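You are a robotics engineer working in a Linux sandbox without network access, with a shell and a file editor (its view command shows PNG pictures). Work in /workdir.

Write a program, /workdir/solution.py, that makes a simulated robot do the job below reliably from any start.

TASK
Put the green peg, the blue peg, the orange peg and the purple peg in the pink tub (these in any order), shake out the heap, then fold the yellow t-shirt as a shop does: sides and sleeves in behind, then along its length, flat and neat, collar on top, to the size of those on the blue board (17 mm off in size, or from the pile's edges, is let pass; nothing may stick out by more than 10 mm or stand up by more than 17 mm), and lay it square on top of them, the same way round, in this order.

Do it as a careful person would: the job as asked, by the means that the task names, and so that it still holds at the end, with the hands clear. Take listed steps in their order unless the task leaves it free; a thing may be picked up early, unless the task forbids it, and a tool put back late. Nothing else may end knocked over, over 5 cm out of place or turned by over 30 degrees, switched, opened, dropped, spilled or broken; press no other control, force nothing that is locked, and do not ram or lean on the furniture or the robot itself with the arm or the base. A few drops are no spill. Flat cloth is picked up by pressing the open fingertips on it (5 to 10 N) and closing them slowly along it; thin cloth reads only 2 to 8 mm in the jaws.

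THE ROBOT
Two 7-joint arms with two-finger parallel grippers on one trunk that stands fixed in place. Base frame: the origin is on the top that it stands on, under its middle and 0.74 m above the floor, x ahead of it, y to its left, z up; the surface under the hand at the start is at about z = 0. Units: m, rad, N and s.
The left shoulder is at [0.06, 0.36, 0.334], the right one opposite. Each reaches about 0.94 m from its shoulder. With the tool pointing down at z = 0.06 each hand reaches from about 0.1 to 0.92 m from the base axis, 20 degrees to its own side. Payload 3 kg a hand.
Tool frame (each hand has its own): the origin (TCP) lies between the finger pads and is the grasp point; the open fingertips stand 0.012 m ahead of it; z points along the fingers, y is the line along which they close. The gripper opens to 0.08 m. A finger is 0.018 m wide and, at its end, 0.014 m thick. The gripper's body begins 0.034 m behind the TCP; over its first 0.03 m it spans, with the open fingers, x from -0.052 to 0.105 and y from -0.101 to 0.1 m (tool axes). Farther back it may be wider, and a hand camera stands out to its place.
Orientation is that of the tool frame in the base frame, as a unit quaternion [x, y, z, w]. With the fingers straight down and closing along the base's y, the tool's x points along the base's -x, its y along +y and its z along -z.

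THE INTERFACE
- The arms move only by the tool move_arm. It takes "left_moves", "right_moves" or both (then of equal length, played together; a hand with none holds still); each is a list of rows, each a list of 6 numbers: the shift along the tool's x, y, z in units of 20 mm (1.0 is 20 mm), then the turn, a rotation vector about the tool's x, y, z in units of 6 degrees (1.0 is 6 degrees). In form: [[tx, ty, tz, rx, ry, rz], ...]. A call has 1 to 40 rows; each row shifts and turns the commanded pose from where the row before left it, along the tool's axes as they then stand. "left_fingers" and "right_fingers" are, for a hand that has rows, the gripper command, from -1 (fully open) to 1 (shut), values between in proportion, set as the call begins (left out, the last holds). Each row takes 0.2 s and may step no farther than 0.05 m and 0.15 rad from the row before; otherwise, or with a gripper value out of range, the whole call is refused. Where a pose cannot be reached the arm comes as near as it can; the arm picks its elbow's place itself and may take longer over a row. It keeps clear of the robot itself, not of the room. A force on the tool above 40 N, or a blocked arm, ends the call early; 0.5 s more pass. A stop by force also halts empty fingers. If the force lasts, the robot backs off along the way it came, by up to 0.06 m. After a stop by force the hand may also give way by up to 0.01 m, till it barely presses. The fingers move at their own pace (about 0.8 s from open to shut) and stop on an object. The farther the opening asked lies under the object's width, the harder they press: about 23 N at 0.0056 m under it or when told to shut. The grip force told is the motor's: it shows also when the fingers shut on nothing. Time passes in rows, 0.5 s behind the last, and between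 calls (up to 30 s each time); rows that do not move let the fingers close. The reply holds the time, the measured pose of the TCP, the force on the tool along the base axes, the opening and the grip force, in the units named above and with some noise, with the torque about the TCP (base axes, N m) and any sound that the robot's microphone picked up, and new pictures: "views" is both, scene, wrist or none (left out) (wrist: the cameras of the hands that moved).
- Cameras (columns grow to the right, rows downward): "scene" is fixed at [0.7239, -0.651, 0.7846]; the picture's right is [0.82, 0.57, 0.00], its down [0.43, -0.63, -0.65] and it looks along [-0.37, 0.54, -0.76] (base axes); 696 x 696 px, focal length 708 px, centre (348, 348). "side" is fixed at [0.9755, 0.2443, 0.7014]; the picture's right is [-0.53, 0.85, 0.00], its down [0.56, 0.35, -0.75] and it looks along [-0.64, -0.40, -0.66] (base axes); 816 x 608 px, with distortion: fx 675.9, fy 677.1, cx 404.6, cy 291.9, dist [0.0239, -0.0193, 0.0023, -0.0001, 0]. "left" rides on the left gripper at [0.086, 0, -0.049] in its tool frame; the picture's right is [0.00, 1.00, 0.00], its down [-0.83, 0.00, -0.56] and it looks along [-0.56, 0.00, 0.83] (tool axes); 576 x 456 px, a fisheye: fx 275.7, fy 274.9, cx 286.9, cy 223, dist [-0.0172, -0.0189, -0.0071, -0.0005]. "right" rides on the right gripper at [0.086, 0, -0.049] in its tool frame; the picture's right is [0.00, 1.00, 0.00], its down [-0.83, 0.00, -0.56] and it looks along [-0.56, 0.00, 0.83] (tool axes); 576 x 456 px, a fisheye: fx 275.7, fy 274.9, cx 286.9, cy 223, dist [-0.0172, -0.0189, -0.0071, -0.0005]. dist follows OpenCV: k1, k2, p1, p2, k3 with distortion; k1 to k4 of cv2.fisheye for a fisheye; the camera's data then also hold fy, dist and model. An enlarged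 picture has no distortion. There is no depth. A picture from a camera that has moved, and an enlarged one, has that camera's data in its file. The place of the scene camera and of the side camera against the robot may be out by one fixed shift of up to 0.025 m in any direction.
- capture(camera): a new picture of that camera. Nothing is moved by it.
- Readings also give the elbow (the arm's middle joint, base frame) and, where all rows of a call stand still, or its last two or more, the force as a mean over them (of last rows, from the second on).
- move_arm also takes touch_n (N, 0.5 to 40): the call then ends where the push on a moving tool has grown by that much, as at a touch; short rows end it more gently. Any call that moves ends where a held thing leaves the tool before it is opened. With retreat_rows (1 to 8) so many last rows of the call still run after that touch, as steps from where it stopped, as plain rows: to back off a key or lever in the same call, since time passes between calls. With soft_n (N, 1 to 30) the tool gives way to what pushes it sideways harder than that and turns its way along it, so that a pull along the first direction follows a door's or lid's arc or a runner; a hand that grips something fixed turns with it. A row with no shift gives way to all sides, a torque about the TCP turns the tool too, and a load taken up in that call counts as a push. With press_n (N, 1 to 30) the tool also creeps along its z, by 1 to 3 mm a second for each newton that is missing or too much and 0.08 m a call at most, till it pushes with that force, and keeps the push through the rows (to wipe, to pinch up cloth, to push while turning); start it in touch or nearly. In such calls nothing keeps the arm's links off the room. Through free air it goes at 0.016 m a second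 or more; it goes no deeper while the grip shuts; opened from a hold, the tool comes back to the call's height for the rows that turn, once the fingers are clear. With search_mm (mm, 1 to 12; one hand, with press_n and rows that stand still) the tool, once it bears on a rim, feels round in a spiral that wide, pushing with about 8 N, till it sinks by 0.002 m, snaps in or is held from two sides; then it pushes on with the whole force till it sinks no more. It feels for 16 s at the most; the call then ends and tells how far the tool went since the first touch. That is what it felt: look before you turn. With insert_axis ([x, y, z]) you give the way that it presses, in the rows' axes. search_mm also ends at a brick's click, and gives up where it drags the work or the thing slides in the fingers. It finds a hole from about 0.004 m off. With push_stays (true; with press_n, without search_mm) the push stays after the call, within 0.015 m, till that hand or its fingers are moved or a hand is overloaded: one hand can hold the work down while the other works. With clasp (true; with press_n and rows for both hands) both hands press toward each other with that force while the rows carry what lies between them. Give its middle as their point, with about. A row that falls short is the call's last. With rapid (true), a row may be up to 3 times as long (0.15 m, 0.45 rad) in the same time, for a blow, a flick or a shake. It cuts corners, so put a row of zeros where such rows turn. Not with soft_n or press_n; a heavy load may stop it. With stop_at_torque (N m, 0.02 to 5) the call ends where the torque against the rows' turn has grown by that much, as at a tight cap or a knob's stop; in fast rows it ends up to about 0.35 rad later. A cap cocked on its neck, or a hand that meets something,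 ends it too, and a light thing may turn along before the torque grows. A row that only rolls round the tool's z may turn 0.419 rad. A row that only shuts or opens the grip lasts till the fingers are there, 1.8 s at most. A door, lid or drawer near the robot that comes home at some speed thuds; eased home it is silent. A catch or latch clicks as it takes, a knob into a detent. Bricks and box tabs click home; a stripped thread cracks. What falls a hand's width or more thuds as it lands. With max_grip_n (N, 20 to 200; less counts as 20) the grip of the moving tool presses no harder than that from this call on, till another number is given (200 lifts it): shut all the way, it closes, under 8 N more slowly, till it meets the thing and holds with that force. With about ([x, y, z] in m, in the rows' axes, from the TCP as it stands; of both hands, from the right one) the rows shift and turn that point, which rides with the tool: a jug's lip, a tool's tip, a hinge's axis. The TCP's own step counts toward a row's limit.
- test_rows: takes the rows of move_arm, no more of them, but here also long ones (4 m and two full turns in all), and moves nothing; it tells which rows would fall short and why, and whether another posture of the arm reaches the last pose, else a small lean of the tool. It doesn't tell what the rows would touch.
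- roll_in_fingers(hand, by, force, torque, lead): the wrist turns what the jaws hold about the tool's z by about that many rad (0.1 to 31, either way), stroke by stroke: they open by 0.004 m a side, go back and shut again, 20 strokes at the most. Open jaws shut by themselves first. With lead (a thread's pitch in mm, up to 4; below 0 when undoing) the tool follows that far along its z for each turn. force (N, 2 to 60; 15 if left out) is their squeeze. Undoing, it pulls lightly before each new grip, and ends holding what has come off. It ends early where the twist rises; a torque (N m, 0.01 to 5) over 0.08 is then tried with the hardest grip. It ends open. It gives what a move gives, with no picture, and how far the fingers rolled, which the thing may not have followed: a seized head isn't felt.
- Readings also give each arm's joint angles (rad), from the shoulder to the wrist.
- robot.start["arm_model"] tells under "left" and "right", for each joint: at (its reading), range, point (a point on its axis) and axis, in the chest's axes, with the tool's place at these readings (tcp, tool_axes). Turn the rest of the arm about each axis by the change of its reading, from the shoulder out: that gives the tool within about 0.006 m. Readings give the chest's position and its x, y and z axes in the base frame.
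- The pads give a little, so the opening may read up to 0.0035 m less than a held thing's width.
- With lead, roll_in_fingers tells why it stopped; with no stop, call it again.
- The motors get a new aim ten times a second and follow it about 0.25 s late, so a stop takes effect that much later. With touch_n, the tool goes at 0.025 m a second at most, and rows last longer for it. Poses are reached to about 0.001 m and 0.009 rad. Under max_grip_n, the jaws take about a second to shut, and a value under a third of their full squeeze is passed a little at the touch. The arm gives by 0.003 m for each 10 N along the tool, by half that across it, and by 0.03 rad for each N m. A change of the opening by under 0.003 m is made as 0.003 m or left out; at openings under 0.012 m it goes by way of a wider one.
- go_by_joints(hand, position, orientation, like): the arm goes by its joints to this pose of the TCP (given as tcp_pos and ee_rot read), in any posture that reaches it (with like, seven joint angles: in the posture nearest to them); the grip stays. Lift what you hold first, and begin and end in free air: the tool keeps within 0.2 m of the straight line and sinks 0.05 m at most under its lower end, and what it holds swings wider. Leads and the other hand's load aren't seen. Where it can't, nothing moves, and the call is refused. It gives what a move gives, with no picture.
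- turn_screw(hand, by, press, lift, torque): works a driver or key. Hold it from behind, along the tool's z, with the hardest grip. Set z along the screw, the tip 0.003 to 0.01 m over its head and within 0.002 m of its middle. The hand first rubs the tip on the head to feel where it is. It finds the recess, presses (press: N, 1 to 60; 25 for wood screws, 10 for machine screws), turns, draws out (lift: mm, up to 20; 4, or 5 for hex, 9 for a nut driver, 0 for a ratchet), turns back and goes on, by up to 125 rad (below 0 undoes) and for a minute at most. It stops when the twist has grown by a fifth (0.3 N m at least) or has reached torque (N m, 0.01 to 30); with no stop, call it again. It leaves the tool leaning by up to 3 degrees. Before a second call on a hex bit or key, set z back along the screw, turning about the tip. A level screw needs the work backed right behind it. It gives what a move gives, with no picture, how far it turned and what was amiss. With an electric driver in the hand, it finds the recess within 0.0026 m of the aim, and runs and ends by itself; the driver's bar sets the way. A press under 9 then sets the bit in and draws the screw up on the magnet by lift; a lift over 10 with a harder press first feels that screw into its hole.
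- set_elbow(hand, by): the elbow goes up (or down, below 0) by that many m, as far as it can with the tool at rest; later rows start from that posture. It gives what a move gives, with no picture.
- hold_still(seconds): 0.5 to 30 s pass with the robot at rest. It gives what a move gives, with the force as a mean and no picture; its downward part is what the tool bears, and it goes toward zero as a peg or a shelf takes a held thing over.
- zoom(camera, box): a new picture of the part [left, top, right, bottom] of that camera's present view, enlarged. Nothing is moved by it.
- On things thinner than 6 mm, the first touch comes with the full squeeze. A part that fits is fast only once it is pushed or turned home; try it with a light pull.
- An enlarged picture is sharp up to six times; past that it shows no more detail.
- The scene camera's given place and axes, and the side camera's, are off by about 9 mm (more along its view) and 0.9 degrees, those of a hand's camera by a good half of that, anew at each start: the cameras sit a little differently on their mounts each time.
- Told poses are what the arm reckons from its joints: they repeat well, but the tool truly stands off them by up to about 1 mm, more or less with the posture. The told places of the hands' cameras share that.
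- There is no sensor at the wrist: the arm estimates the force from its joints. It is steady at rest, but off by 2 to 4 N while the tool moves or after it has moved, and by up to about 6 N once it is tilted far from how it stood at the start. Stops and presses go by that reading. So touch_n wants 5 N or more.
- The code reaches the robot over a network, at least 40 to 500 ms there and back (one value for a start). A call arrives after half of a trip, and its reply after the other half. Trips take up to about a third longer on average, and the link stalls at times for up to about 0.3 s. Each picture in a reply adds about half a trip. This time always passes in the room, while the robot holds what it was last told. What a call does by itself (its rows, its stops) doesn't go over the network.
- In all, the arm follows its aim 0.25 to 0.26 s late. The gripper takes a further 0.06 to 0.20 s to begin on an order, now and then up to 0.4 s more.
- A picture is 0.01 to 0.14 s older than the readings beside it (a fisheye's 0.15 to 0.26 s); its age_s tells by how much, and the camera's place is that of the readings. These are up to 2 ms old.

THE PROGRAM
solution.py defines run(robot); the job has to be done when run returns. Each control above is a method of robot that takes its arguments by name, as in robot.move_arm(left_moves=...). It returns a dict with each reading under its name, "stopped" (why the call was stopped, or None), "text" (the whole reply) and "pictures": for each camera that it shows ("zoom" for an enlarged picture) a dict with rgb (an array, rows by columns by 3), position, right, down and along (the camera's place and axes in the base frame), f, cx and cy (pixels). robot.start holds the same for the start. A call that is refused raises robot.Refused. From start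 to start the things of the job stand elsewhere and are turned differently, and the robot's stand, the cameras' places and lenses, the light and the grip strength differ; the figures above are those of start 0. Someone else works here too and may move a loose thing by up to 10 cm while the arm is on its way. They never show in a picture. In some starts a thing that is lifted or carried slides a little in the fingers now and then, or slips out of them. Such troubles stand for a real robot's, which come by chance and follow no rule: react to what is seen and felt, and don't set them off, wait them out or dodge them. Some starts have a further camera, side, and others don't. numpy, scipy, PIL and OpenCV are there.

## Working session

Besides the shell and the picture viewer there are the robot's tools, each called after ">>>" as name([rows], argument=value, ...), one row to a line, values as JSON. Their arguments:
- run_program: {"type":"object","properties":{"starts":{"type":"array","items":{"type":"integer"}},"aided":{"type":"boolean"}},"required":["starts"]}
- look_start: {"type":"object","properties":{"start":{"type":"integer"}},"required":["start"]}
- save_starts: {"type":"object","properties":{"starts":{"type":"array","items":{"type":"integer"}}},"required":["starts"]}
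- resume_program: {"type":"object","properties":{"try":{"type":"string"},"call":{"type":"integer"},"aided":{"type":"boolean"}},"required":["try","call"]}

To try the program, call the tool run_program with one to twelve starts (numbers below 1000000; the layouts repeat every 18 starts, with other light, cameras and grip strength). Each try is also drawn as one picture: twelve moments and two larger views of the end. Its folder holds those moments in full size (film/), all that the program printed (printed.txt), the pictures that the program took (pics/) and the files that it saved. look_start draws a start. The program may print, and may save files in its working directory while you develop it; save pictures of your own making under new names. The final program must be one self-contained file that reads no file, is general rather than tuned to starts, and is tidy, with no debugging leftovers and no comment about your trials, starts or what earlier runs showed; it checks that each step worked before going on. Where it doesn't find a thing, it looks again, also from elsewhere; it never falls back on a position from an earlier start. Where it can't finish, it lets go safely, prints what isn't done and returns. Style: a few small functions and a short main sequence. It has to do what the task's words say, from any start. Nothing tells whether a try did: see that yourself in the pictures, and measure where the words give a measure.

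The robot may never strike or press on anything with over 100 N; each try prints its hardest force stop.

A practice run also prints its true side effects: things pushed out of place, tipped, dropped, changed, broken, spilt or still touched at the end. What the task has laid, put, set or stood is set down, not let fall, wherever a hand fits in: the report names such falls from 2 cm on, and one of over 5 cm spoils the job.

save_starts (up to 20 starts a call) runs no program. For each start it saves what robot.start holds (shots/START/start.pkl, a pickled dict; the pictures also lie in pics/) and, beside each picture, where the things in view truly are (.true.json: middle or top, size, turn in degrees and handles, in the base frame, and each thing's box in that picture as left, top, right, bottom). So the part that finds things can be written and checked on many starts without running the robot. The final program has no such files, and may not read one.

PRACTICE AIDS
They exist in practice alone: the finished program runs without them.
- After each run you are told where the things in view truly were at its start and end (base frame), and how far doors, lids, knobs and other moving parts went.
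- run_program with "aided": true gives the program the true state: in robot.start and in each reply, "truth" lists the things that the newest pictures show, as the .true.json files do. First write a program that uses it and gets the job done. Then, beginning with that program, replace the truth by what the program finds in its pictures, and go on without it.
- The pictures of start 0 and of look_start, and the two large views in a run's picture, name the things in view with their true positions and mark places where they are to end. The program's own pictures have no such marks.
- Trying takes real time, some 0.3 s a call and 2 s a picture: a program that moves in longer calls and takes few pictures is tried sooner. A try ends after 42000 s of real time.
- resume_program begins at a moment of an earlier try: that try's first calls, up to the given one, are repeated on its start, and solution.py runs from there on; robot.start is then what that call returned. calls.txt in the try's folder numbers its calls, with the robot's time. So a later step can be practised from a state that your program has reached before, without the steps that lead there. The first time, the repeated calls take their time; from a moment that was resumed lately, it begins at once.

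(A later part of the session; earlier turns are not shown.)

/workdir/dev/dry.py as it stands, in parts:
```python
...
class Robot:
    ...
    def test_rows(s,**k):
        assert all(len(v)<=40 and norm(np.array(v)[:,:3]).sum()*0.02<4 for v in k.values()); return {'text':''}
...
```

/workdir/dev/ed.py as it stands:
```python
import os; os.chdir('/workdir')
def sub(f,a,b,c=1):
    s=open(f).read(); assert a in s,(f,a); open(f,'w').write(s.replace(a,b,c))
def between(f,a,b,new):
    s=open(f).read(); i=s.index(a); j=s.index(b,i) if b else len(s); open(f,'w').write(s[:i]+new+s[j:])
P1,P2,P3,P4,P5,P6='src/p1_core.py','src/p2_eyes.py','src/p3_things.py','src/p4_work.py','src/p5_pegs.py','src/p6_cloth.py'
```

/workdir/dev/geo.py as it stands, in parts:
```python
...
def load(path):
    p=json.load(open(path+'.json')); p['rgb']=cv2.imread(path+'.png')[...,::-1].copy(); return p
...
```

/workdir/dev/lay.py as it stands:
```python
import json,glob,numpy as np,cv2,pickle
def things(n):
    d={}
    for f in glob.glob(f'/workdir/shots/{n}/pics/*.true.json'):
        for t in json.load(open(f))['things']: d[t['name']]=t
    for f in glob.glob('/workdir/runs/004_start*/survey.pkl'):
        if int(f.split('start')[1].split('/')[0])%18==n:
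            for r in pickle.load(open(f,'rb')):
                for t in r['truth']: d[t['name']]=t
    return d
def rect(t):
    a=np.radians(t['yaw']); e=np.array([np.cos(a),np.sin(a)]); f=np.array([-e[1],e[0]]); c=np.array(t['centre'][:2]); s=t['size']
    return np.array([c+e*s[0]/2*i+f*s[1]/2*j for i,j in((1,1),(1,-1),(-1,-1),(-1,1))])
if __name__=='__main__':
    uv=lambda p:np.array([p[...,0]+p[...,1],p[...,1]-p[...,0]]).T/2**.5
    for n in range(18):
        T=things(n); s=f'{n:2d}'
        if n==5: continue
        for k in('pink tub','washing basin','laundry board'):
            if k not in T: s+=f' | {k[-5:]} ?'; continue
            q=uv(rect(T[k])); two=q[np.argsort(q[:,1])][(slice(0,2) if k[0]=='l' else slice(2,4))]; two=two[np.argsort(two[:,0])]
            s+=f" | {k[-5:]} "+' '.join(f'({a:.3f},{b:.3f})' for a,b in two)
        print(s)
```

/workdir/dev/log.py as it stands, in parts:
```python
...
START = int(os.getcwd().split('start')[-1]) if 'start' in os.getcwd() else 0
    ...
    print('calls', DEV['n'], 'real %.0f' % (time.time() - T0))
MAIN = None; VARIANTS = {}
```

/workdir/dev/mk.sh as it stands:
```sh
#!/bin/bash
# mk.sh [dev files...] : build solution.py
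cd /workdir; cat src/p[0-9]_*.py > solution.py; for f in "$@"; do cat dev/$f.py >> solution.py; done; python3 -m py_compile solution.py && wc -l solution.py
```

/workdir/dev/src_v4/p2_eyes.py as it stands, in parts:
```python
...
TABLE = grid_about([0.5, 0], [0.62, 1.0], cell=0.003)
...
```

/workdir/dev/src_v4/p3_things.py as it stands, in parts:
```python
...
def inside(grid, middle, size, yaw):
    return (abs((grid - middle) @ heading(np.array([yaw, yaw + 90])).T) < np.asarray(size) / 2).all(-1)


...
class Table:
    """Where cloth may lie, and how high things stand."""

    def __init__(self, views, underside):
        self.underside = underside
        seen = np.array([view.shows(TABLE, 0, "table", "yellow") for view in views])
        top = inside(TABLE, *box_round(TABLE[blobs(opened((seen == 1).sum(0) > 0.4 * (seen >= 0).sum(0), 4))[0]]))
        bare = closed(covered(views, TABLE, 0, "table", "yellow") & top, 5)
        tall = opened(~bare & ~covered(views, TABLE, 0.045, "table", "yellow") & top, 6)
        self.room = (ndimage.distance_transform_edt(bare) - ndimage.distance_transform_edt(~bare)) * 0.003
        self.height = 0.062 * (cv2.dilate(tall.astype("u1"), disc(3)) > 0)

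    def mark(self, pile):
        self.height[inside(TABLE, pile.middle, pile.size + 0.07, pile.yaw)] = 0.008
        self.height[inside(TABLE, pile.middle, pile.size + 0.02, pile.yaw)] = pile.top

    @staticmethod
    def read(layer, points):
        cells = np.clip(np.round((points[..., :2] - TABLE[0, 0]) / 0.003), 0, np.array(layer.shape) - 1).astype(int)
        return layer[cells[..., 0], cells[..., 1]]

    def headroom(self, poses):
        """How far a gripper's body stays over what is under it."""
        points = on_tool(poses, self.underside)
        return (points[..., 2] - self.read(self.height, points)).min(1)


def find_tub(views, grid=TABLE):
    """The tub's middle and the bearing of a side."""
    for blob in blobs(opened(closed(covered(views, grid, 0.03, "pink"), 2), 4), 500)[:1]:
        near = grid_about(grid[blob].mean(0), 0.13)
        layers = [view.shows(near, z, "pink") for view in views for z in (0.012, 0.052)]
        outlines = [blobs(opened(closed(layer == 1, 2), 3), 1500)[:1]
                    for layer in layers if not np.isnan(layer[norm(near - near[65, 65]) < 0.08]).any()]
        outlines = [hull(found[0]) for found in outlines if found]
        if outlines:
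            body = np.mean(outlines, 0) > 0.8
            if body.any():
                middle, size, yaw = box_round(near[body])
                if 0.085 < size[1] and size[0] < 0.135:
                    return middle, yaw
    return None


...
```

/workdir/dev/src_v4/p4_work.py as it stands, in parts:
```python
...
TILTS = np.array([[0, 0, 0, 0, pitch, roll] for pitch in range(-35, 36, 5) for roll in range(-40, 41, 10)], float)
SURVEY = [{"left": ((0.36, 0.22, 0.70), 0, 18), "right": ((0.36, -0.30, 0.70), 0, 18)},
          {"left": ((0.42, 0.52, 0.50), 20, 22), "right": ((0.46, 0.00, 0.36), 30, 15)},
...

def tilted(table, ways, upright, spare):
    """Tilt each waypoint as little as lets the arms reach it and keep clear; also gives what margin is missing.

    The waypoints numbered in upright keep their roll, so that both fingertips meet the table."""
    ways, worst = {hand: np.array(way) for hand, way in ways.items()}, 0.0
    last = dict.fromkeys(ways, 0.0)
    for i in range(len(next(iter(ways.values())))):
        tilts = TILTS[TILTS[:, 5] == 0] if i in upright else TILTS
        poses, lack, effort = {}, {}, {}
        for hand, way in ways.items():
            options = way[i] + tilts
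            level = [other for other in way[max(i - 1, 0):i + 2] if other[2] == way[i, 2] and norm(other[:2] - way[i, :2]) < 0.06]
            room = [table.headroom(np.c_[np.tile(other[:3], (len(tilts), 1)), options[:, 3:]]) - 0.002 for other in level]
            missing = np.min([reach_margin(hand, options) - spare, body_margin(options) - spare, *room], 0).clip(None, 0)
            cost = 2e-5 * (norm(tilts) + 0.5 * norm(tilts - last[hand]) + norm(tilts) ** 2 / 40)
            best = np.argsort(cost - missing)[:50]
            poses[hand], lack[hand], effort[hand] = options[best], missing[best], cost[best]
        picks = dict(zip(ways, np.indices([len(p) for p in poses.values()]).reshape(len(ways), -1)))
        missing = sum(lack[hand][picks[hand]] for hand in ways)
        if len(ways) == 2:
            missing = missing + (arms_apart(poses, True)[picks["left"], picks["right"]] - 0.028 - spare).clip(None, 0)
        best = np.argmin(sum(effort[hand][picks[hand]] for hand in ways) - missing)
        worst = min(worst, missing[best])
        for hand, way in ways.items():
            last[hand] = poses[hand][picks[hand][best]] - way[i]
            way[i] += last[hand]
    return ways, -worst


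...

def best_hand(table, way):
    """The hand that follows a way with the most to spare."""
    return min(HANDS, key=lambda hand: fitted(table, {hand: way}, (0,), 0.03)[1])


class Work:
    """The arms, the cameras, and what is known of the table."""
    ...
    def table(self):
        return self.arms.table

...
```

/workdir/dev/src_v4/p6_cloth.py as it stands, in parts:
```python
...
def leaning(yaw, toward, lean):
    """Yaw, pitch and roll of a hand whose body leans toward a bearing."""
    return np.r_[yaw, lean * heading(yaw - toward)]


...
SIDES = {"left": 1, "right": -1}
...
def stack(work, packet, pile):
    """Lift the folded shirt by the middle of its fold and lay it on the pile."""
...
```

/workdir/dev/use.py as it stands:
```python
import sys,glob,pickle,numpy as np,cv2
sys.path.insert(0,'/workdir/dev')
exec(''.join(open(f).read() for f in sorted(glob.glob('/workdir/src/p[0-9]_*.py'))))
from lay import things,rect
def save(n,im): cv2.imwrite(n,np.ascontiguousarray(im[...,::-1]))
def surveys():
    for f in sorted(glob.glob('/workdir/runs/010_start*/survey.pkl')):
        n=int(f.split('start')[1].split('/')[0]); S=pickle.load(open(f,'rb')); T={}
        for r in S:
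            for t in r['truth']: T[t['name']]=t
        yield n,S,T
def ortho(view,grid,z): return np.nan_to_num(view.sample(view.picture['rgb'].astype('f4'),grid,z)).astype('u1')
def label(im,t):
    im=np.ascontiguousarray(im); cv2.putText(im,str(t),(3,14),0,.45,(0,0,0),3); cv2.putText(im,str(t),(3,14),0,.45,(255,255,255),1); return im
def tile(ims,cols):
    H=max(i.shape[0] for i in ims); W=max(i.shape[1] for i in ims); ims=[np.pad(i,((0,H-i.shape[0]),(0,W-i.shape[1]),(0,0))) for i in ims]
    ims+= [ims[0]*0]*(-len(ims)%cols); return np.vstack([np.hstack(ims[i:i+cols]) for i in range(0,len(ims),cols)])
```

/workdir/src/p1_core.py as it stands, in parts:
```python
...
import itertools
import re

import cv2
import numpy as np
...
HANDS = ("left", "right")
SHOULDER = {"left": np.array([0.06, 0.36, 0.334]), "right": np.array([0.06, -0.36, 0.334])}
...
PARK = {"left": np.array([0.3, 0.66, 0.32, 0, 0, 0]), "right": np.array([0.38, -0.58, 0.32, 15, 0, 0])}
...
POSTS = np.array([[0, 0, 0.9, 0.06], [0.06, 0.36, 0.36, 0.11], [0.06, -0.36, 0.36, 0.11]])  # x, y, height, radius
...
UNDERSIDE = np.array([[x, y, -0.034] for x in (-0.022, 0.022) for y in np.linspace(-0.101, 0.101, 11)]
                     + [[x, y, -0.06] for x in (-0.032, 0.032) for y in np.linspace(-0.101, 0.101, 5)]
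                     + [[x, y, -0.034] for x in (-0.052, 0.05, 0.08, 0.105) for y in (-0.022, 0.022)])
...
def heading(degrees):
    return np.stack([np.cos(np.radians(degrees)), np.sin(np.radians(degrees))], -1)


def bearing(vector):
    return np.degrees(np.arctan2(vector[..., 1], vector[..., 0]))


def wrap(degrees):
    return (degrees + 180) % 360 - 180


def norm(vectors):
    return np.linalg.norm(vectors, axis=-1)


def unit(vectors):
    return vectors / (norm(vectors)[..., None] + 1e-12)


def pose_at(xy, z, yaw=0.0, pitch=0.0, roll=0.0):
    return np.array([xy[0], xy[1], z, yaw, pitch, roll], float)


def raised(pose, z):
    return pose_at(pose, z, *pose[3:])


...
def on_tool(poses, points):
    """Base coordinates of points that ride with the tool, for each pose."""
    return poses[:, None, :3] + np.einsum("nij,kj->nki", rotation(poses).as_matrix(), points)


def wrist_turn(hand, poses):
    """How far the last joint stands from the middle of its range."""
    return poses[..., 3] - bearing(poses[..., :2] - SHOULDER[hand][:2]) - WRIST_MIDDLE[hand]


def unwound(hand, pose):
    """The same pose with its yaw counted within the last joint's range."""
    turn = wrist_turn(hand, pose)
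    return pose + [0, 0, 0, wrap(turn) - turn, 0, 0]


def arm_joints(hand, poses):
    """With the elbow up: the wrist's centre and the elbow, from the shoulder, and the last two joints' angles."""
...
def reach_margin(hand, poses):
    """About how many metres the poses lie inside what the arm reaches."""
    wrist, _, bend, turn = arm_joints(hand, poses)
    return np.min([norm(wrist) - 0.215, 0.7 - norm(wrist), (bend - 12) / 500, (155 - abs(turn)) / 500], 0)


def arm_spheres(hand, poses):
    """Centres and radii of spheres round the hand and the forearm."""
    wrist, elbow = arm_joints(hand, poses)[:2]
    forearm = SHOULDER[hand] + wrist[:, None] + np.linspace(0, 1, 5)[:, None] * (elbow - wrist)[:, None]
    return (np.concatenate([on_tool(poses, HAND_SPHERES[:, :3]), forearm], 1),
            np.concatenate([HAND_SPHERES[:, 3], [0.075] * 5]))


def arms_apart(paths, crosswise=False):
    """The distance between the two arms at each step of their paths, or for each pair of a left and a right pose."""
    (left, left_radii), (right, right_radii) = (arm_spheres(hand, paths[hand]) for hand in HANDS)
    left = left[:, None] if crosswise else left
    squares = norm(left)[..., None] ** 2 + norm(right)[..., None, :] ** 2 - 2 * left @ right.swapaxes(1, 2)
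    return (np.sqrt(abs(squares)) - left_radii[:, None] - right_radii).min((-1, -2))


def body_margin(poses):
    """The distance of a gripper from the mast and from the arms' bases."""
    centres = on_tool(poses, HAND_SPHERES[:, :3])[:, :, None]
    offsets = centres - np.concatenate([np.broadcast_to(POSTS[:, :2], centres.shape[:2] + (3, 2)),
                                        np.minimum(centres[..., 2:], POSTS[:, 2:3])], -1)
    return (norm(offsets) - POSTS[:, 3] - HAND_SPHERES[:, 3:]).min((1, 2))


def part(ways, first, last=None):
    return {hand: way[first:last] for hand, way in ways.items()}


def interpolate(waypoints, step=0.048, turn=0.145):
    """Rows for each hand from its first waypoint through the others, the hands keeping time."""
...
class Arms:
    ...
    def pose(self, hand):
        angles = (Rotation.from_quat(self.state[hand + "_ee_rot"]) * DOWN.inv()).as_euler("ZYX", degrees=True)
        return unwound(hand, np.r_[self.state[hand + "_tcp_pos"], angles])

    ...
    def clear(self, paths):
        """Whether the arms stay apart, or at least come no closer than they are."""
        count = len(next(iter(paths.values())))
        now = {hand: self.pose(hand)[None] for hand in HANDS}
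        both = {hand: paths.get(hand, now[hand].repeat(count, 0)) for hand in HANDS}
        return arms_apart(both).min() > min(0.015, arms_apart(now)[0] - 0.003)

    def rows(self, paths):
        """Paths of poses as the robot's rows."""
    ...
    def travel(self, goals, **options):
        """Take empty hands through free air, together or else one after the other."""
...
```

```bash
cd /workdir; cat > /tmp/e.py <<'E'
from ed import *
between(P1, "def arms_apart(", "def body_margin(", '''def arms_apart(paths):
    """The distance between the two arms at each step of their paths."""
    (left, left_radii), (right, right_radii) = (arm_spheres(hand, paths[hand]) for hand in HANDS)
    squares = norm(left)[..., None] ** 2 + norm(right)[:, None] ** 2 - 2 * left @ right.swapaxes(1, 2)
    return (np.sqrt(abs(squares)) - left_radii[:, None] - right_radii).min((1, 2))


''')
between(P4, "TILTS =", "SURVEY =", "")
between(P4, "def tilted(", "def best_hand(", '''def margins(table, paths):
    """For each step of the hands' paths, how far it is from each thing that limits it."""
    limits = [arms_apart(paths) - 0.022] if len(paths) == 2 else []
    for hand, poses in paths.items():
        limits += [reach_margin(hand, poses), body_margin(poses), table.headroom(poses)]
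    return np.stack(limits, -1)


def tilted(table, ways, level=(), spare=0.005):
    """Tilt the waypoints as little and as smoothly as lets the arms reach them and keep clear.

    Those numbered in level keep their line of closing and their roll. Also gives the margin that is missing."""
    poses = np.stack(list(ways.values()), 1)
    count, size = len(poses), 3 * len(ways)
    blend = np.array([np.interp(np.arange(0, count - 0.9, 0.5), range(count), row) for row in np.eye(count)]).T
    samples = np.einsum("sn,nhk->shk", blend, poses)
    held = np.tile([0.06, 0.025, 0.025], (count, len(ways)))
    held[list(level)] = np.tile([2, 0.04, 20], len(ways))
    smooth = np.diff(np.eye(count), axis=0) * 0.004 / (0.015 + norm(np.diff(poses[:, 0, :3], axis=0)))[:, None]
    stiffness = np.vstack([np.diag(held.ravel()), np.kron(smooth, np.eye(size))])

    def lacks(tilts, probes=np.zeros((1, size))):
        probed = np.tile(samples, (len(probes), 1, 1))
        probed[..., 3:] += (blend @ tilts.reshape(count, size) + probes[:, None]).reshape(len(probed), -1, 3)
        return 1000 * (spare - margins(table, dict(zip(ways, probed.swapaxes(0, 1))))).clip(0).reshape(len(probes), len(blend), -1)

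    def slopes(tilts):
        probed = lacks(tilts, 0.2 * np.eye(size + 1, size))
        return np.vstack([np.einsum("vsk,sn->sknv", (probed[:-1] - probed[-1]) / 0.2, blend).reshape(-1, tilts.size), stiffness])

    fit = least_squares(lambda tilts: np.r_[lacks(tilts).ravel(), stiffness @ tilts], np.zeros(count * size), slopes,
                        x_scale=15, ftol=1e-3, max_nfev=60)
    poses[..., 3:] += fit.x.reshape(count, -1, 3)
    return Plan(dict(zip(ways, poses.swapaxes(0, 1))), max(lacks(fit.x).max() / 1000 - spare, 0), fit.cost)


def fitted(table, ways, level=(), spare=0.005):
    """Plans, the best first, for either way round of each hand on waypoints that fix only the line of closing."""
    turned = {}
    for hand, way in ways.items():
        both = [np.array(way), np.array(way) * [1, 1, 1, 1, -1, -1] + [0, 0, 0, 180, 0, 0]]
        both = [way - [0, 0, 0, 360 * np.round(wrist_turn(hand, way).mean() / 360), 0, 0] for way in both]
        turns = [abs(wrist_turn(hand, way)).max() for way in both]
        turned[hand] = [both[i] for i in np.argsort(turns) if turns[i] <= max(175, min(turns))]
    plans = [tilted(table, dict(zip(ways, choice)), level, spare) for choice in itertools.product(*turned.values())]
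    return sorted(plans, key=lambda plan: round(plan.cost))


''')
sub(P4, "SURVEY =", 'Plan = namedtuple("Plan", "ways lack cost")\nSURVEY =')
sub(P1, "import re\n", "import re\nfrom collections import namedtuple\n")
between(P3, "    @staticmethod\n    def read(", "def find_tub(", '''    @staticmethod
    def read(layer, points):
        return ndimage.map_coordinates(layer, np.moveaxis(points[..., :2] - TABLE[0, 0], -1, 0) / 0.003, order=1, mode="nearest")

    def headroom(self, poses):
        """How far a gripper's body stays over what is under it."""
        points = on_tool(poses, self.underside)
        return (points[..., 2] - self.read(self.height, points)).min(1)


''')
E
PYTHONPATH=dev python3 /tmp/e.py; cd dev; cat > t_lay.py <<'E'
from use import *
import use,time
D=pickle.load(open('maps.pkl','rb'))
def mound(mask,top): return (top-3*0.003*ndimage.distance_transform_edt(~mask)).clip(0)
def table_for(k):
    room,height,mid,size,yaw,hem,ax,T=D[k]; t=Table.__new__(Table); t.underside=UNDERSIDE; t.room=room
    t.height=np.max([mound(height>0.06,0.06),mound(inside(TABLE,mid,size,yaw),0.07)],0); return t,mid,size,yaw,hem,ax
def lay_ways(mid,yaw,inits,w=0.077):
    W={}
    for h,side in SIDES.items():
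        way=[]
        for a,z in ((-0.125,0.31),(-0.125,0.27),(-0.07,0.215),(-0.01,0.16),(0.045,0.11),(0.09,0.085),(0.135,0.085)):
            xy=mid+a*heading(yaw)+side*w*heading(yaw+90); d,m=inits[h](xy,a)
            way.append(pose_at(xy,z,*leaning(yaw+90,d,m)))
        W[h]=way
    return W
if __name__=='__main__':
  use.POSTS[1:,3]=float(sys.argv[1])
  for k in D:
    if k==5: continue
    t,mid,size,yaw,hem,ax=table_for(k); t0=time.time()
    for name,inits in dict(radial=dict(left=lambda xy,a:(bearing(xy-SHOULDER['left'][:2]),30),right=lambda xy,a:(yaw-90,35)),
                   ahead=dict(left=lambda xy,a:(yaw-20,50),right=lambda xy,a:(yaw-110,25))).items():
        P=fitted(t,lay_ways(mid,yaw,inits)); p=P[0]
        print(k,name,'lack',[round(q.lack,3) for q in P],'cost %.0f'%p.cost,'t %.1f'%(time.time()-t0),{h[0]:[(int(wrap(q[3]-yaw)),int(q[4]),int(q[5])) for q in p.ways[h][[1,3,5]]] for h in HANDS})
E
python3 t_lay.py 0.09
```

```text
0 radial lack [0, np.float64(0.026)] cost 14 t 0.5 {'l': [(-61, 14, 40), (-75, 45, -24), (-89, 18, -24)], 'r': [(85, -79, -7), (83, -55, -6), (89, -36, 0)]}
0 ahead lack [0, 0] cost 3 t 1.3 {'l': [(-94, 58, -50), (-90, 31, -47), (-90, 23, -47)], 'r': [(90, -50, -12), (90, -31, -9), (90, -26, -9)]}
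1 radial lack [np.float64(0.019), np.float64(0.026), np.float64(0.024), np.float64(0.026)] cost 899 t 1.2 {'l': [(-83, 12, 4), (-75, 10, 55), (-90, 55, -43)], 'r': [(90, -39, 1), (115, -77, 16), (73, -53, -6)]}
1 ahead lack [np.float64(0.011), np.float64(0.02), np.float64(0.028), np.float64(0.022)] cost 904 t 2.5 {'l': [(-91, 47, -31), (-109, 62, -56), (-108, 10, -62)], 'r': [(59, -60, -29), (81, -45, -20), (81, -28, -14)]}
2 radial lack [0, np.float64(0.006)] cost 11 t 0.9 {'l': [(-84, 26, 16), (-67, 55, -26), (-89, 18, -26)], 'r': [(91, -71, 6), (86, -62, -4), (89, -36, 0)]}
2 ahead lack [0, 0] cost 3 t 2.9 {'l': [(-93, 55, -49), (-88, 38, -42), (-89, 20, -45)], 'r': [(89, -48, -9), (88, -36, -13), (89, -25, -9)]}
3 radial lack [np.float64(0.004), np.float64(0.013)] cost 104 t 1.1 {'l': [(-91, 15, -1), (-86, 37, 1), (-83, 25, -24)], 'r': [(111, -50, 19), (87, -96, -3), (89, -39, -2)]}
3 ahead lack [np.float64(0.001), np.float64(0.001)] cost 39 t 1.6 {'l': [(-79, 38, -26), (-94, 40, -47), (-90, 18, -46)], 'r': [(104, -101, 8), (80, -43, -16), (90, -25, -7)]}
4 radial lack [0, np.float64(0.013)] cost 6 t 1.0 {'l': [(-97, 10, -5), (-85, 32, 3), (-82, 28, -11)], 'r': [(91, -40, 3), (84, -84, -8), (87, -58, -5)]}
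4 ahead lack [0, 0] cost 1 t 1.6 {'l': [(-94, 34, -55), (-92, 25, -48), (-90, 20, -48)], 'r': [(93, -45, -2), (89, -30, -8), (89, -24, -8)]}
6 radial lack [0, 0] cost 7 t 0.5 {'l': [(-82, 18, 12), (-65, 39, -6), (-87, 22, -22)], 'r': [(89, -64, -2), (87, -62, -8), (89, -42, -1)]}
6 ahead lack [0, 0] cost 2 t 1.8 {'l': [(-92, 46, -48), (-90, 33, -47), (-90, 23, -47)], 'r': [(89, -38, -11), (89, -33, -11), (89, -27, -10)]}
7 radial lack [0, 0] cost 7 t 1.6 {'l': [(-77, 24, 24), (-80, 38, -25), (-88, 20, -24)], 'r': [(88, -73, 0), (85, -57, -6), (89, -38, -1)]}
7 ahead lack [0, 0] cost 2 t 2.4 {'l': [(-91, 49, -51), (-87, 28, -45), (-89, 21, -45)], 'r': [(90, -41, 0), (89, -31, -7), (89, -27, -7)]}
8 radial lack [np.float64(0.002)] cost 68 t 0.3 {'l': [(-88, 17, -2), (-86, 36, 0), (-83, 24, -20)], 'r': [(109, -55, 19), (85, -94, -4), (88, -40, -2)]}
8 ahead lack [0] cost 15 t 0.6 {'l': [(-84, 30, -23), (-93, 36, -45), (-90, 17, -46)], 'r': [(108, -100, 16), (86, -47, -12), (90, -26, -7)]}
9 radial lack [0, np.float64(0.03)] cost 53 t 0.5 {'l': [(-39, -7, 58), (-84, 48, -36), (-90, 16, -25)], 'r': [(96, -82, 10), (76, -59, -11), (89, -35, 0)]}
9 ahead lack [np.float64(0.001), np.float64(0.004)] cost 78 t 1.8 {'l': [(-112, 59, -64), (-91, 18, -52), (-90, 17, -46)], 'r': [(87, -55, -23), (86, -26, -11), (89, -23, -8)]}
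11 radial lack [np.float64(0.007), np.float64(0.01), np.float64(0.023), np.float64(0.026)] cost 287 t 1.4 {'l': [(-74, 8, 35), (-97, 14, 43), (-58, 59, -15)], 'r': [(-97, 57, -19), (-69, 71, -20), (-66, 60, 31)]}
11 ahead lack [np.float64(0.011), np.float64(0.012), np.float64(0.02), np.float64(0.027)] cost 515 t 3.0 {'l': [(-95, 37, -31), (-98, 57, -48), (-121, 5, -69)], 'r': [(56, -60, -31), (77, -54, -22), (53, -50, -14)]}
12 radial lack [0, 0] cost 12 t 0.7 {'l': [(-92, 19, 13), (-79, 36, -11), (-78, 29, -22)], 'r': [(89, -47, 1), (63, -85, 6), (88, -40, -4)]}
12 ahead lack [0, 0] cost 1 t 1.7 {'l': [(-92, 38, -52), (-90, 35, -42), (-89, 22, -46)], 'r': [(89, -27, -17), (88, -31, -16), (89, -30, -14)]}
```

```bash
cd /workdir/dev; cat > t_gen.py <<'E'
from t_lay import *
use.POSTS[1:,3]=0.08
plans=[]
for k in (0,1,3,9,11,12):
    t,mid,size,yaw,hem,ax=table_for(k)
    for name,inits in dict(radial=dict(left=lambda xy,a:(bearing(xy-SHOULDER['left'][:2]),30),right=lambda xy,a:(yaw-90,35)),
                   ahead=dict(left=lambda xy,a:(yaw-20,50),right=lambda xy,a:(yaw-110,25))).items():
        for p in fitted(t,lay_ways(mid,yaw,inits))[:(2 if name=='ahead' else 1)]: plans.append((k,round(yaw),{h:p.ways[h].round(3).tolist() for h in HANDS}))
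open('x4.py','w').write('PLANS = '+repr(plans)+'''
VARIANTS = {}
def MAIN(robot):
    work = Work(robot); arms = work.arms; DEV['shots'] = False; rng = np.random.default_rng(START); out = []; raw = robot.r
    home = {'left': pose_at((0.42, 0.16), 0.35, -45, 20, -20), 'right': pose_at((0.52, -0.12), 0.35, 135, -20, 0)}
    arms.travel({h: unwound(h, p) for h, p in home.items()})
    def test(ways, n):
        lead = interpolate({h: [arms.pose(h), raised(w[0], 0.35), w[0]] for h, w in ways.items()}, 0.3, 0.8); k = len(lead['left'])
        paths = {h: np.vstack([lead[h], w[1:]])[:40] for h, w in ways.items()}
        try: text = raw.test_rows(**arms.rows(paths))['text']
        except raw.Refused as e: text = 'REFUSED ' + str(e)
        out.append((n, k, paths, text))
    if START % 2 == 0:
        for k, yaw, P in PLANS:
            away = {'left': 0.08, 'right': 0.16}
            W = interpolate({h: [np.array(P[h][0]) + np.r_[away[h] * heading(yaw - 90), 0, 0, 0, 0]] * 1 + list(np.array(P[h])) for h in HANDS}, 0.03, 0.3)
            test(W, ('plan', k))
    t0 = time.time()
    while time.time() - t0 < 240:
        k, yaw, P = PLANS[rng.integers(len(PLANS))]; i = rng.integers(1, 6); P = {h: np.array(P[h][i]) + np.r_[0, 0, 0, rng.normal(0, 10, 3)] for h in HANDS}
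        if rng.random() < 0.35:
            d = unit(P['left'][:2] - SHOULDER['left'][:2]); r = np.arange(0.27, 0.06, -0.007)
            test({'left': np.array([pose_at(SHOULDER['left'][:2] + q * d, *P['left'][2:]) for q in r]), 'right': np.tile(unwound('right', PARK['right']), (len(r), 1))}, ('base', k))
        else:
            off = np.r_[0.1 * heading(yaw - 45), 0.05, 0, 0, 0]; r = np.arange(0.13, -0.08, -0.007)
            test({'left': np.tile(P['left'] + off, (len(r), 1)), 'right': np.array([P['right'] + off + np.r_[q * heading(yaw - 90), 0, 0, 0, 0] for q in r])}, ('apart', k))
    pickle.dump(out, open('oracle.pkl', 'wb')); print(len(out))
''')
E
python3 t_gen.py; cd ..; dev/mk.sh log x4
```

```text
1121 solution.py
```

>>> run_program(starts=[162,171], aided=true)

```text
start 162: the program ran to its end; ended at 36 s after 193 calls; force stops 0; side effects: none; picture: runs/016_start162/film.png
truly, at the start (base frame, m): green peg middle [0.622, 0.008, 0.009], turned 157.0 degrees; tub top [0.553, -0.319, 0.004], turned 114.0 degrees; blue peg middle [0.556, 0.096, 0.009], turned 135.0 degrees; orange peg middle [0.479, 0.177, 0.009], turned 149.0 degrees; purple peg middle [0.545, -0.037, 0.009], turned -84.0 degrees; yellow t-shirt middle [0.464, -0.528, 0.032], its own corners (two of the hem, then the upper outer ends) [[0.522, -0.473, 0.001], [0.471, -0.526, 0.001], [0.362, -0.484, 0.001], [0.555, -0.551, 0.001]], the middle of its top edge [0.385, -0.565, 0.005], 21% lying open; pink tub middle [0.553, -0.319, 0.028], turned 114.0 degrees
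truly, at the end (base frame, m): green peg middle [0.622, 0.008, 0.009], turned 157.0 degrees; tub top [0.553, -0.319, 0.004], turned 114.0 degrees; blue peg middle [0.556, 0.096, 0.009], turned 135.0 degrees; orange peg middle [0.479, 0.177, 0.009], turned 149.0 degrees; purple peg middle [0.545, -0.037, 0.009], turned -84.0 degrees; yellow t-shirt middle [0.464, -0.528, 0.032], its own corners (two of the hem, then the upper outer ends) [[0.522, -0.473, 0.001], [0.471, -0.526, 0.001], [0.362, -0.484, 0.001], [0.555, -0.551, 0.001]], the middle of its top edge [0.385, -0.565, 0.005], 21% lying open; folded white t-shirt middle [0.262, 0.258, 0.039], turned 135.0 degrees; folded red t-shirt middle [0.264, 0.258, 0.018], turned 132.0 degrees; pink tub middle [0.553, -0.319, 0.028], turned 114.0 degrees; laundry board middle [0.266, 0.258, 0.004], turned 133.0 degrees; washing basin middle [0.765, -0.215, 0.03], turned 133.0 degrees
192
calls 1 real 294

start 171: the program ran to its end; ended at 30 s after 183 calls; force stops 0; side effects: none; picture: runs/016_start171/film.png
truly, at the start (base frame, m): green peg middle [0.625, 0.013, 0.009], turned 131.0 degrees; tub top [0.568, -0.315, 0.004], turned 124.0 degrees; blue peg middle [0.534, 0.085, 0.009], turned 171.0 degrees; orange peg middle [0.48, 0.149, 0.009], turned 146.0 degrees; purple peg middle [0.496, -0.135, 0.009], turned 49.0 degrees; yellow t-shirt middle [0.499, -0.551, 0.032], its own corners (two of the hem, then the upper outer ends) [[0.536, -0.481, 0.001], [0.505, -0.548, 0.001], [0.388, -0.543, 0.001], [0.593, -0.544, 0.001]], the middle of its top edge [0.436, -0.612, 0.005], 21% lying open; pink tub middle [0.568, -0.315, 0.028], turned 124.0 degrees
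truly, at the end (base frame, m): green peg middle [0.625, 0.013, 0.009], turned 131.0 degrees; tub top [0.568, -0.315, 0.004], turned 124.0 degrees; blue peg middle [0.534, 0.085, 0.009], turned 171.0 degrees; orange peg middle [0.48, 0.149, 0.009], turned 146.0 degrees; purple peg middle [0.496, -0.135, 0.009], turned 49.0 degrees; yellow t-shirt middle [0.499, -0.551, 0.032], its own corners (two of the hem, then the upper outer ends) [[0.536, -0.481, 0.001], [0.505, -0.548, 0.001], [0.388, -0.543, 0.001], [0.593, -0.544, 0.001]], the middle of its top edge [0.436, -0.612, 0.005], 21% lying open; folded white t-shirt middle [0.259, 0.276, 0.039], turned 139.0 degrees; folded red t-shirt middle [0.262, 0.273, 0.018], turned 136.0 degrees; pink tub middle [0.568, -0.315, 0.028], turned 124.0 degrees; laundry board middle [0.263, 0.276, 0.004], turned 137.0 degrees; washing basin middle [0.729, -0.18, 0.03], turned 139.0 degrees
182
calls 1 real 253
```

```bash
cd /workdir/dev; cat > t_or.py <<'E'
from use import *
import use,re,collections
O=sum([pickle.load(open(f,'rb')) for f in sorted(glob.glob('../runs/016_*/oracle.pkl'))],[])
def parse(text):
    return [(h,int(r),why,float(m)) for h,r,why,m in re.findall(r"(left|right) hand would fall short: [^(]*\(row (\d+): ([^;]*); short by ([\d.]+) m",text)]
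if __name__=='__main__':
  for n,k,P,t in O[:18]:
    print(n,k,len(P['left']),'apart %.3f'%arms_apart(P)[k:].min(),'reach',[round(float(reach_margin(h,P[h]).min()),3) for h in HANDS],'body %.3f'%body_margin(P['left']).min(),t.replace('\n',' | ')[:330])
  C=collections.defaultdict(list)
  for n,k,P,t in O[18:]:
    f=parse(t)
    if not f: C[(n[0],'ok')].append(arms_apart(P).min()); continue
    h,r,why,m=min(f,key=lambda e:e[1]); i=r-1
    val={'apart':arms_apart(P)[i],'body':body_margin(P['left'])[i],'reach':reach_margin(h,P[h])[i]}
    C[(n[0],h,why,'lead' if r<=k else '')].append([val['apart'],val['body'],val['reach']])
  for k,v in C.items(): print(k,len(v),np.percentile(v,[10,50,90],0).round(3).T.tolist())
E
python3 t_or.py
```

```text
('plan', 0) 3 23 apart 0.025 reach [0.003, 0.052] body -0.026 every row is in reach
('plan', 0) 3 23 apart 0.027 reach [0.034, 0.033] body -0.026 every row is in reach
('plan', 0) 7 27 apart 0.027 reach [0.009, 0.036] body -0.026 every row is in reach
('plan', 1) 2 31 apart -0.026 reach [0.005, 0.017] body -0.038 left hand would fall short: row 16, 17, 18, 19, 20, 21, 22, 23, 24 (row 16: the arm would meet the robot's body; short by 0.005 m and 0.052 rad; another posture of the arm reaches the last pose)
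('plan', 1) 2 25 apart 0.017 reach [-0.004, 0.03] body -0.035 left hand would fall short: row 15, 16, 17, 18, 19, 20, 21, 22 (row 15: the arm would meet the robot's body; short by 0.006 m and 0.017 rad; another posture of the arm reaches the last pose) | right hand would fall short: row 22 (row 22: the arm would meet the other arm; short by 0.015 m and 0.209 rad; another posture of the arm
('plan', 1) 7 27 apart 0.019 reach [-0.011, 0.016] body -0.028 left hand would fall short: row 19, 20, 21, 22, 23, 24, 25, 26, 27 (row 19: the arm would meet the robot's body; short by 0.017 m and 0.017 rad; another posture of the arm reaches the last pose) | right hand would fall short: row 22, 23, 24, 25, 26, 27 (row 22: joint 1, 2 at its end (1 is at the shoulder); short by 0.01 m and 0.
('plan', 3) 3 26 apart 0.012 reach [-0.001, 0.035] body -0.036 every row is in reach
('plan', 3) 8 28 apart 0.026 reach [0.002, 0.005] body -0.012 left hand would fall short: row 28 (row 28: the arm would meet the other arm; short by 0.017 m and 0.105 rad; another posture of the arm reaches the last pose) | right hand would fall short: row 26, 28 (row 26: the arm would meet the other arm; short by 0.006 m and 0.035 rad; another posture of the arm reaches the last pose)
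('plan', 3) 3 24 apart 0.023 reach [-0.0, 0.005] body -0.026 every row is in reach
('plan', 9) 3 26 apart 0.020 reach [0.002, 0.031] body -0.026 every row is in reach
('plan', 9) 3 23 apart 0.026 reach [0.034, 0.046] body -0.026 every row is in reach
('plan', 9) 8 29 apart 0.024 reach [0.015, 0.005] body -0.027 every row is in reach
('plan', 11) 7 33 apart -0.005 reach [-0.004, 0.004] body -0.039 left hand would fall short: row 23, 24, 25, 26, 30, 31, 32 (row 23: the arm would meet the robot's body; short by 0.022 m and 0.209 rad; another posture of the arm reaches the last pose)
('plan', 11) 2 24 apart 0.020 reach [-0.001, 0.043] body -0.035 left hand would fall short: row 15, 16, 17, 18, 19, 20, 21 (row 15: the arm would meet the robot's body; short by 0.014 m and 0.035 rad; another posture of the arm reaches the last pose) | right hand would fall short: row 21 (row 21: the arm would meet the other arm; short by 0.025 m and 0.175 rad; another posture of the arm rea
('plan', 11) 6 31 apart 0.010 reach [-0.002, 0.054] body -0.043 left hand would fall short: row 19, 20, 21, 22, 23, 24, 25, 26, 27, 28, 29, 30, 31 (row 19: the arm would meet the robot's body; short by 0.014 m and 0.035 rad; another posture of the arm reaches the last pose) | right hand would fall short: row 30 (row 30: the arm would meet the other arm; short by 0.004 m and 0.035 rad; no cle
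('plan', 12) 2 22 apart 0.022 reach [0.003, 0.058] body -0.014 every row is in reach
('plan', 12) 2 22 apart 0.027 reach [0.004, 0.009] body -0.025 every row is in reach
('plan', 12) 7 27 apart 0.026 reach [0.005, 0.017] body -0.026 every row is in reach
('base', 'left', "the arm would meet the robot's body", '') 108 [[0.379, 0.525, 0.539], [-0.056, -0.039, -0.004], [-0.037, -0.001, 0.032]]
('apart', 'right', 'joint 1, 6 at its end (1 is at the shoulder)', '') 1 [[0.004, 0.004, 0.004], [0.124, 0.124, 0.124], [0.014, 0.014, 0.014]]
('apart', 'right', 'joint 5 at its end (1 is at the shoulder)', '') 1 [[-0.018, -0.018, -0.018], [0.052, 0.052, 0.052], [0.067, 0.067, 0.067]]
('apart', 'ok') 161 [-0.047, -0.03, -0.003]
('apart', 'right', 'the arm is stretched', 'lead') 9 [[0.057, 0.104, 0.14], [0.032, 0.07, 0.175], [-0.097, -0.05, -0.039]]
('apart', 'right', 'the arm would meet the other arm', '') 48 [[-0.054, -0.033, -0.013], [0.038, 0.087, 0.145], [0.034, 0.069, 0.107]]
('base', 'left', 'joint 4 at its end (1 is at the shoulder)', '') 12 [[0.521, 0.532, 0.546], [-0.048, -0.028, 0.006], [-0.05, -0.008, -0.006]]
('apart', 'left', 'the arm would meet the other arm', 'lead') 2 [[-0.017, -0.011, -0.005], [0.062, 0.086, 0.11], [0.03, 0.086, 0.142]]
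('base', 'left', 'joint 2, 4 at its end (1 is at the shoulder)', '') 7 [[0.388, 0.404, 0.472], [-0.045, -0.028, 0.027], [-0.046, -0.041, -0.032]]
('base', 'left', "the arm would meet the robot's body", 'lead') 2 [[0.147, 0.168, 0.19], [-0.097, -0.086, -0.074], [0.145, 0.163, 0.18]]
('apart', 'right', 'the arm would meet the other arm', 'lead') 2 [[-0.024, -0.013, -0.002], [0.099, 0.107, 0.115], [0.047, 0.057, 0.067]]
('base', 'left', 'joint 4, 7 at its end (1 is at the shoulder)', '') 1 [[0.529, 0.529, 0.529], [-0.037, -0.037, -0.037], [-0.016, -0.016, -0.016]]
('apart', 'right', 'joint 5, 7 at its end (1 is at the shoulder)', '') 1 [[-0.008, -0.008, -0.008], [0.05, 0.05, 0.05], [0.061, 0.061, 0.061]]
('apart', 'right', 'joint 1 at its end (1 is at the shoulder)', 'lead') 1 [[0.02, 0.02, 0.02], [0.113, 0.113, 0.113], [0.043, 0.043, 0.043]]
```

```bash
cd /workdir
cat > dev/x4.py <<'E'
VARIANTS = {}
def MAIN(robot):
    work = Work(robot); arms = work.arms; DEV['shots'] = False; rng = np.random.default_rng(START); out = []; raw = robot.r
    def rand_pose(h, xy, z, yaw, lean):
        R = Rotation.from_rotvec(lean * np.sqrt(rng.random()) * np.r_[heading(rng.uniform(0, 360)), 0], degrees=True) * Rotation.from_euler('Z', yaw, degrees=True)
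        return unwound(h, pose_at(xy, z, *R.as_euler('ZYX', degrees=True)))
    def test(ways, n):
        lead = interpolate({h: [arms.pose(h), raised(w[0], 0.3), w[0]] for h, w in ways.items()}, 0.3, 0.8); k = len(lead['left'])
        paths = {h: np.vstack([lead[h], w[1:]])[:40] for h, w in ways.items()}
        try: text = raw.test_rows(**arms.rows(paths))['text']
        except raw.Refused as e: text = 'REFUSED ' + str(e)
        out.append((n, k, paths, text))
    home = {'left': pose_at((0.46, 0.26), 0.3, -45), 'right': pose_at((0.46, -0.26), 0.3, 45)}
    arms.travel({h: unwound(h, p) for h, p in home.items()})
    t0 = time.time(); mode = START % 6
    while time.time() - t0 < 500:
        if mode < 4:
            c = np.array([rng.uniform(0.38, 0.55), rng.uniform(-0.15, 0.15)]); d = rng.uniform(40, 150); z = rng.uniform(0.05, 0.3)
            yl, yr = (d + rng.choice([0, 180, 0, 180, 90, -90]) + rng.normal(0, 20) for _ in 'ab'); lean = rng.choice([15, 35, 55])
            L = rand_pose('left', c + 0.08 * heading(d), z, yl, lean); R = rand_pose('right', c, z + rng.normal(0, 0.01), yr, lean)
            r = np.arange(0.36, -0.06, -0.006); P = {'left': np.tile(L, (len(r), 1)), 'right': R - np.c_[r[:, None] * heading(d), np.zeros((len(r), 4))]}
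            a = arms_apart(P); i = np.argmax(a < 0.04); P = part(P, i, i + 22)
            if a.min() > 0.04 or min(reach_margin(h, P[h]).min() for h in HANDS) < 0.01 or body_margin(P['right']).min() < 0.02: continue
            test(P, ('apart', 0))
        elif mode == 4:
            d = rng.uniform(-80, 40); r = np.arange(0.24, 0.06, -0.006); z = rng.uniform(0.07, 0.3)
            R = Rotation.from_rotvec(rng.uniform(30, 75) * np.r_[heading(d + 90 + rng.normal(0, 25)), 0], degrees=True) * Rotation.from_euler('Z', d + rng.uniform(-100, 100), degrees=True)
            L = np.array([unwound('left', pose_at(SHOULDER['left'][:2] + q * heading(d), z, *R.as_euler('ZYX', degrees=True))) for q in r])
            if reach_margin('left', L[:20]).min() < 0: continue
            test({'left': L, 'right': np.tile(arms.pose('right') + [0, -0.2, 0, 0, 0, 0], (len(r), 1))}, ('base', 0))
        else:
            h = rng.choice(HANDS); d = rng.uniform(-75, 50) if h == 'right' else rng.uniform(-50, 60); r = np.arange(0.27, 0.05, -0.007); p = rand_pose(h, 0.27 * heading(d), rng.uniform(0.02, 0.4), rng.uniform(0, 360), 40)
            Q = np.array([pose_at(q * heading(d), *p[2:]) for q in r]); o = HANDS[h == 'left']
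            if reach_margin(h, Q[:24]).min() < 0.005: continue
            test({h: Q, o: np.tile(arms.pose(o) + [0, 0.2 * SIDES[o], 0, 0, 0, 0], (len(r), 1))}, ('mast', h))
    pickle.dump(out, open('oracle.pkl', 'wb')); print(len(out))
E
dev/mk.sh log x4
```

```text
1130 solution.py
```

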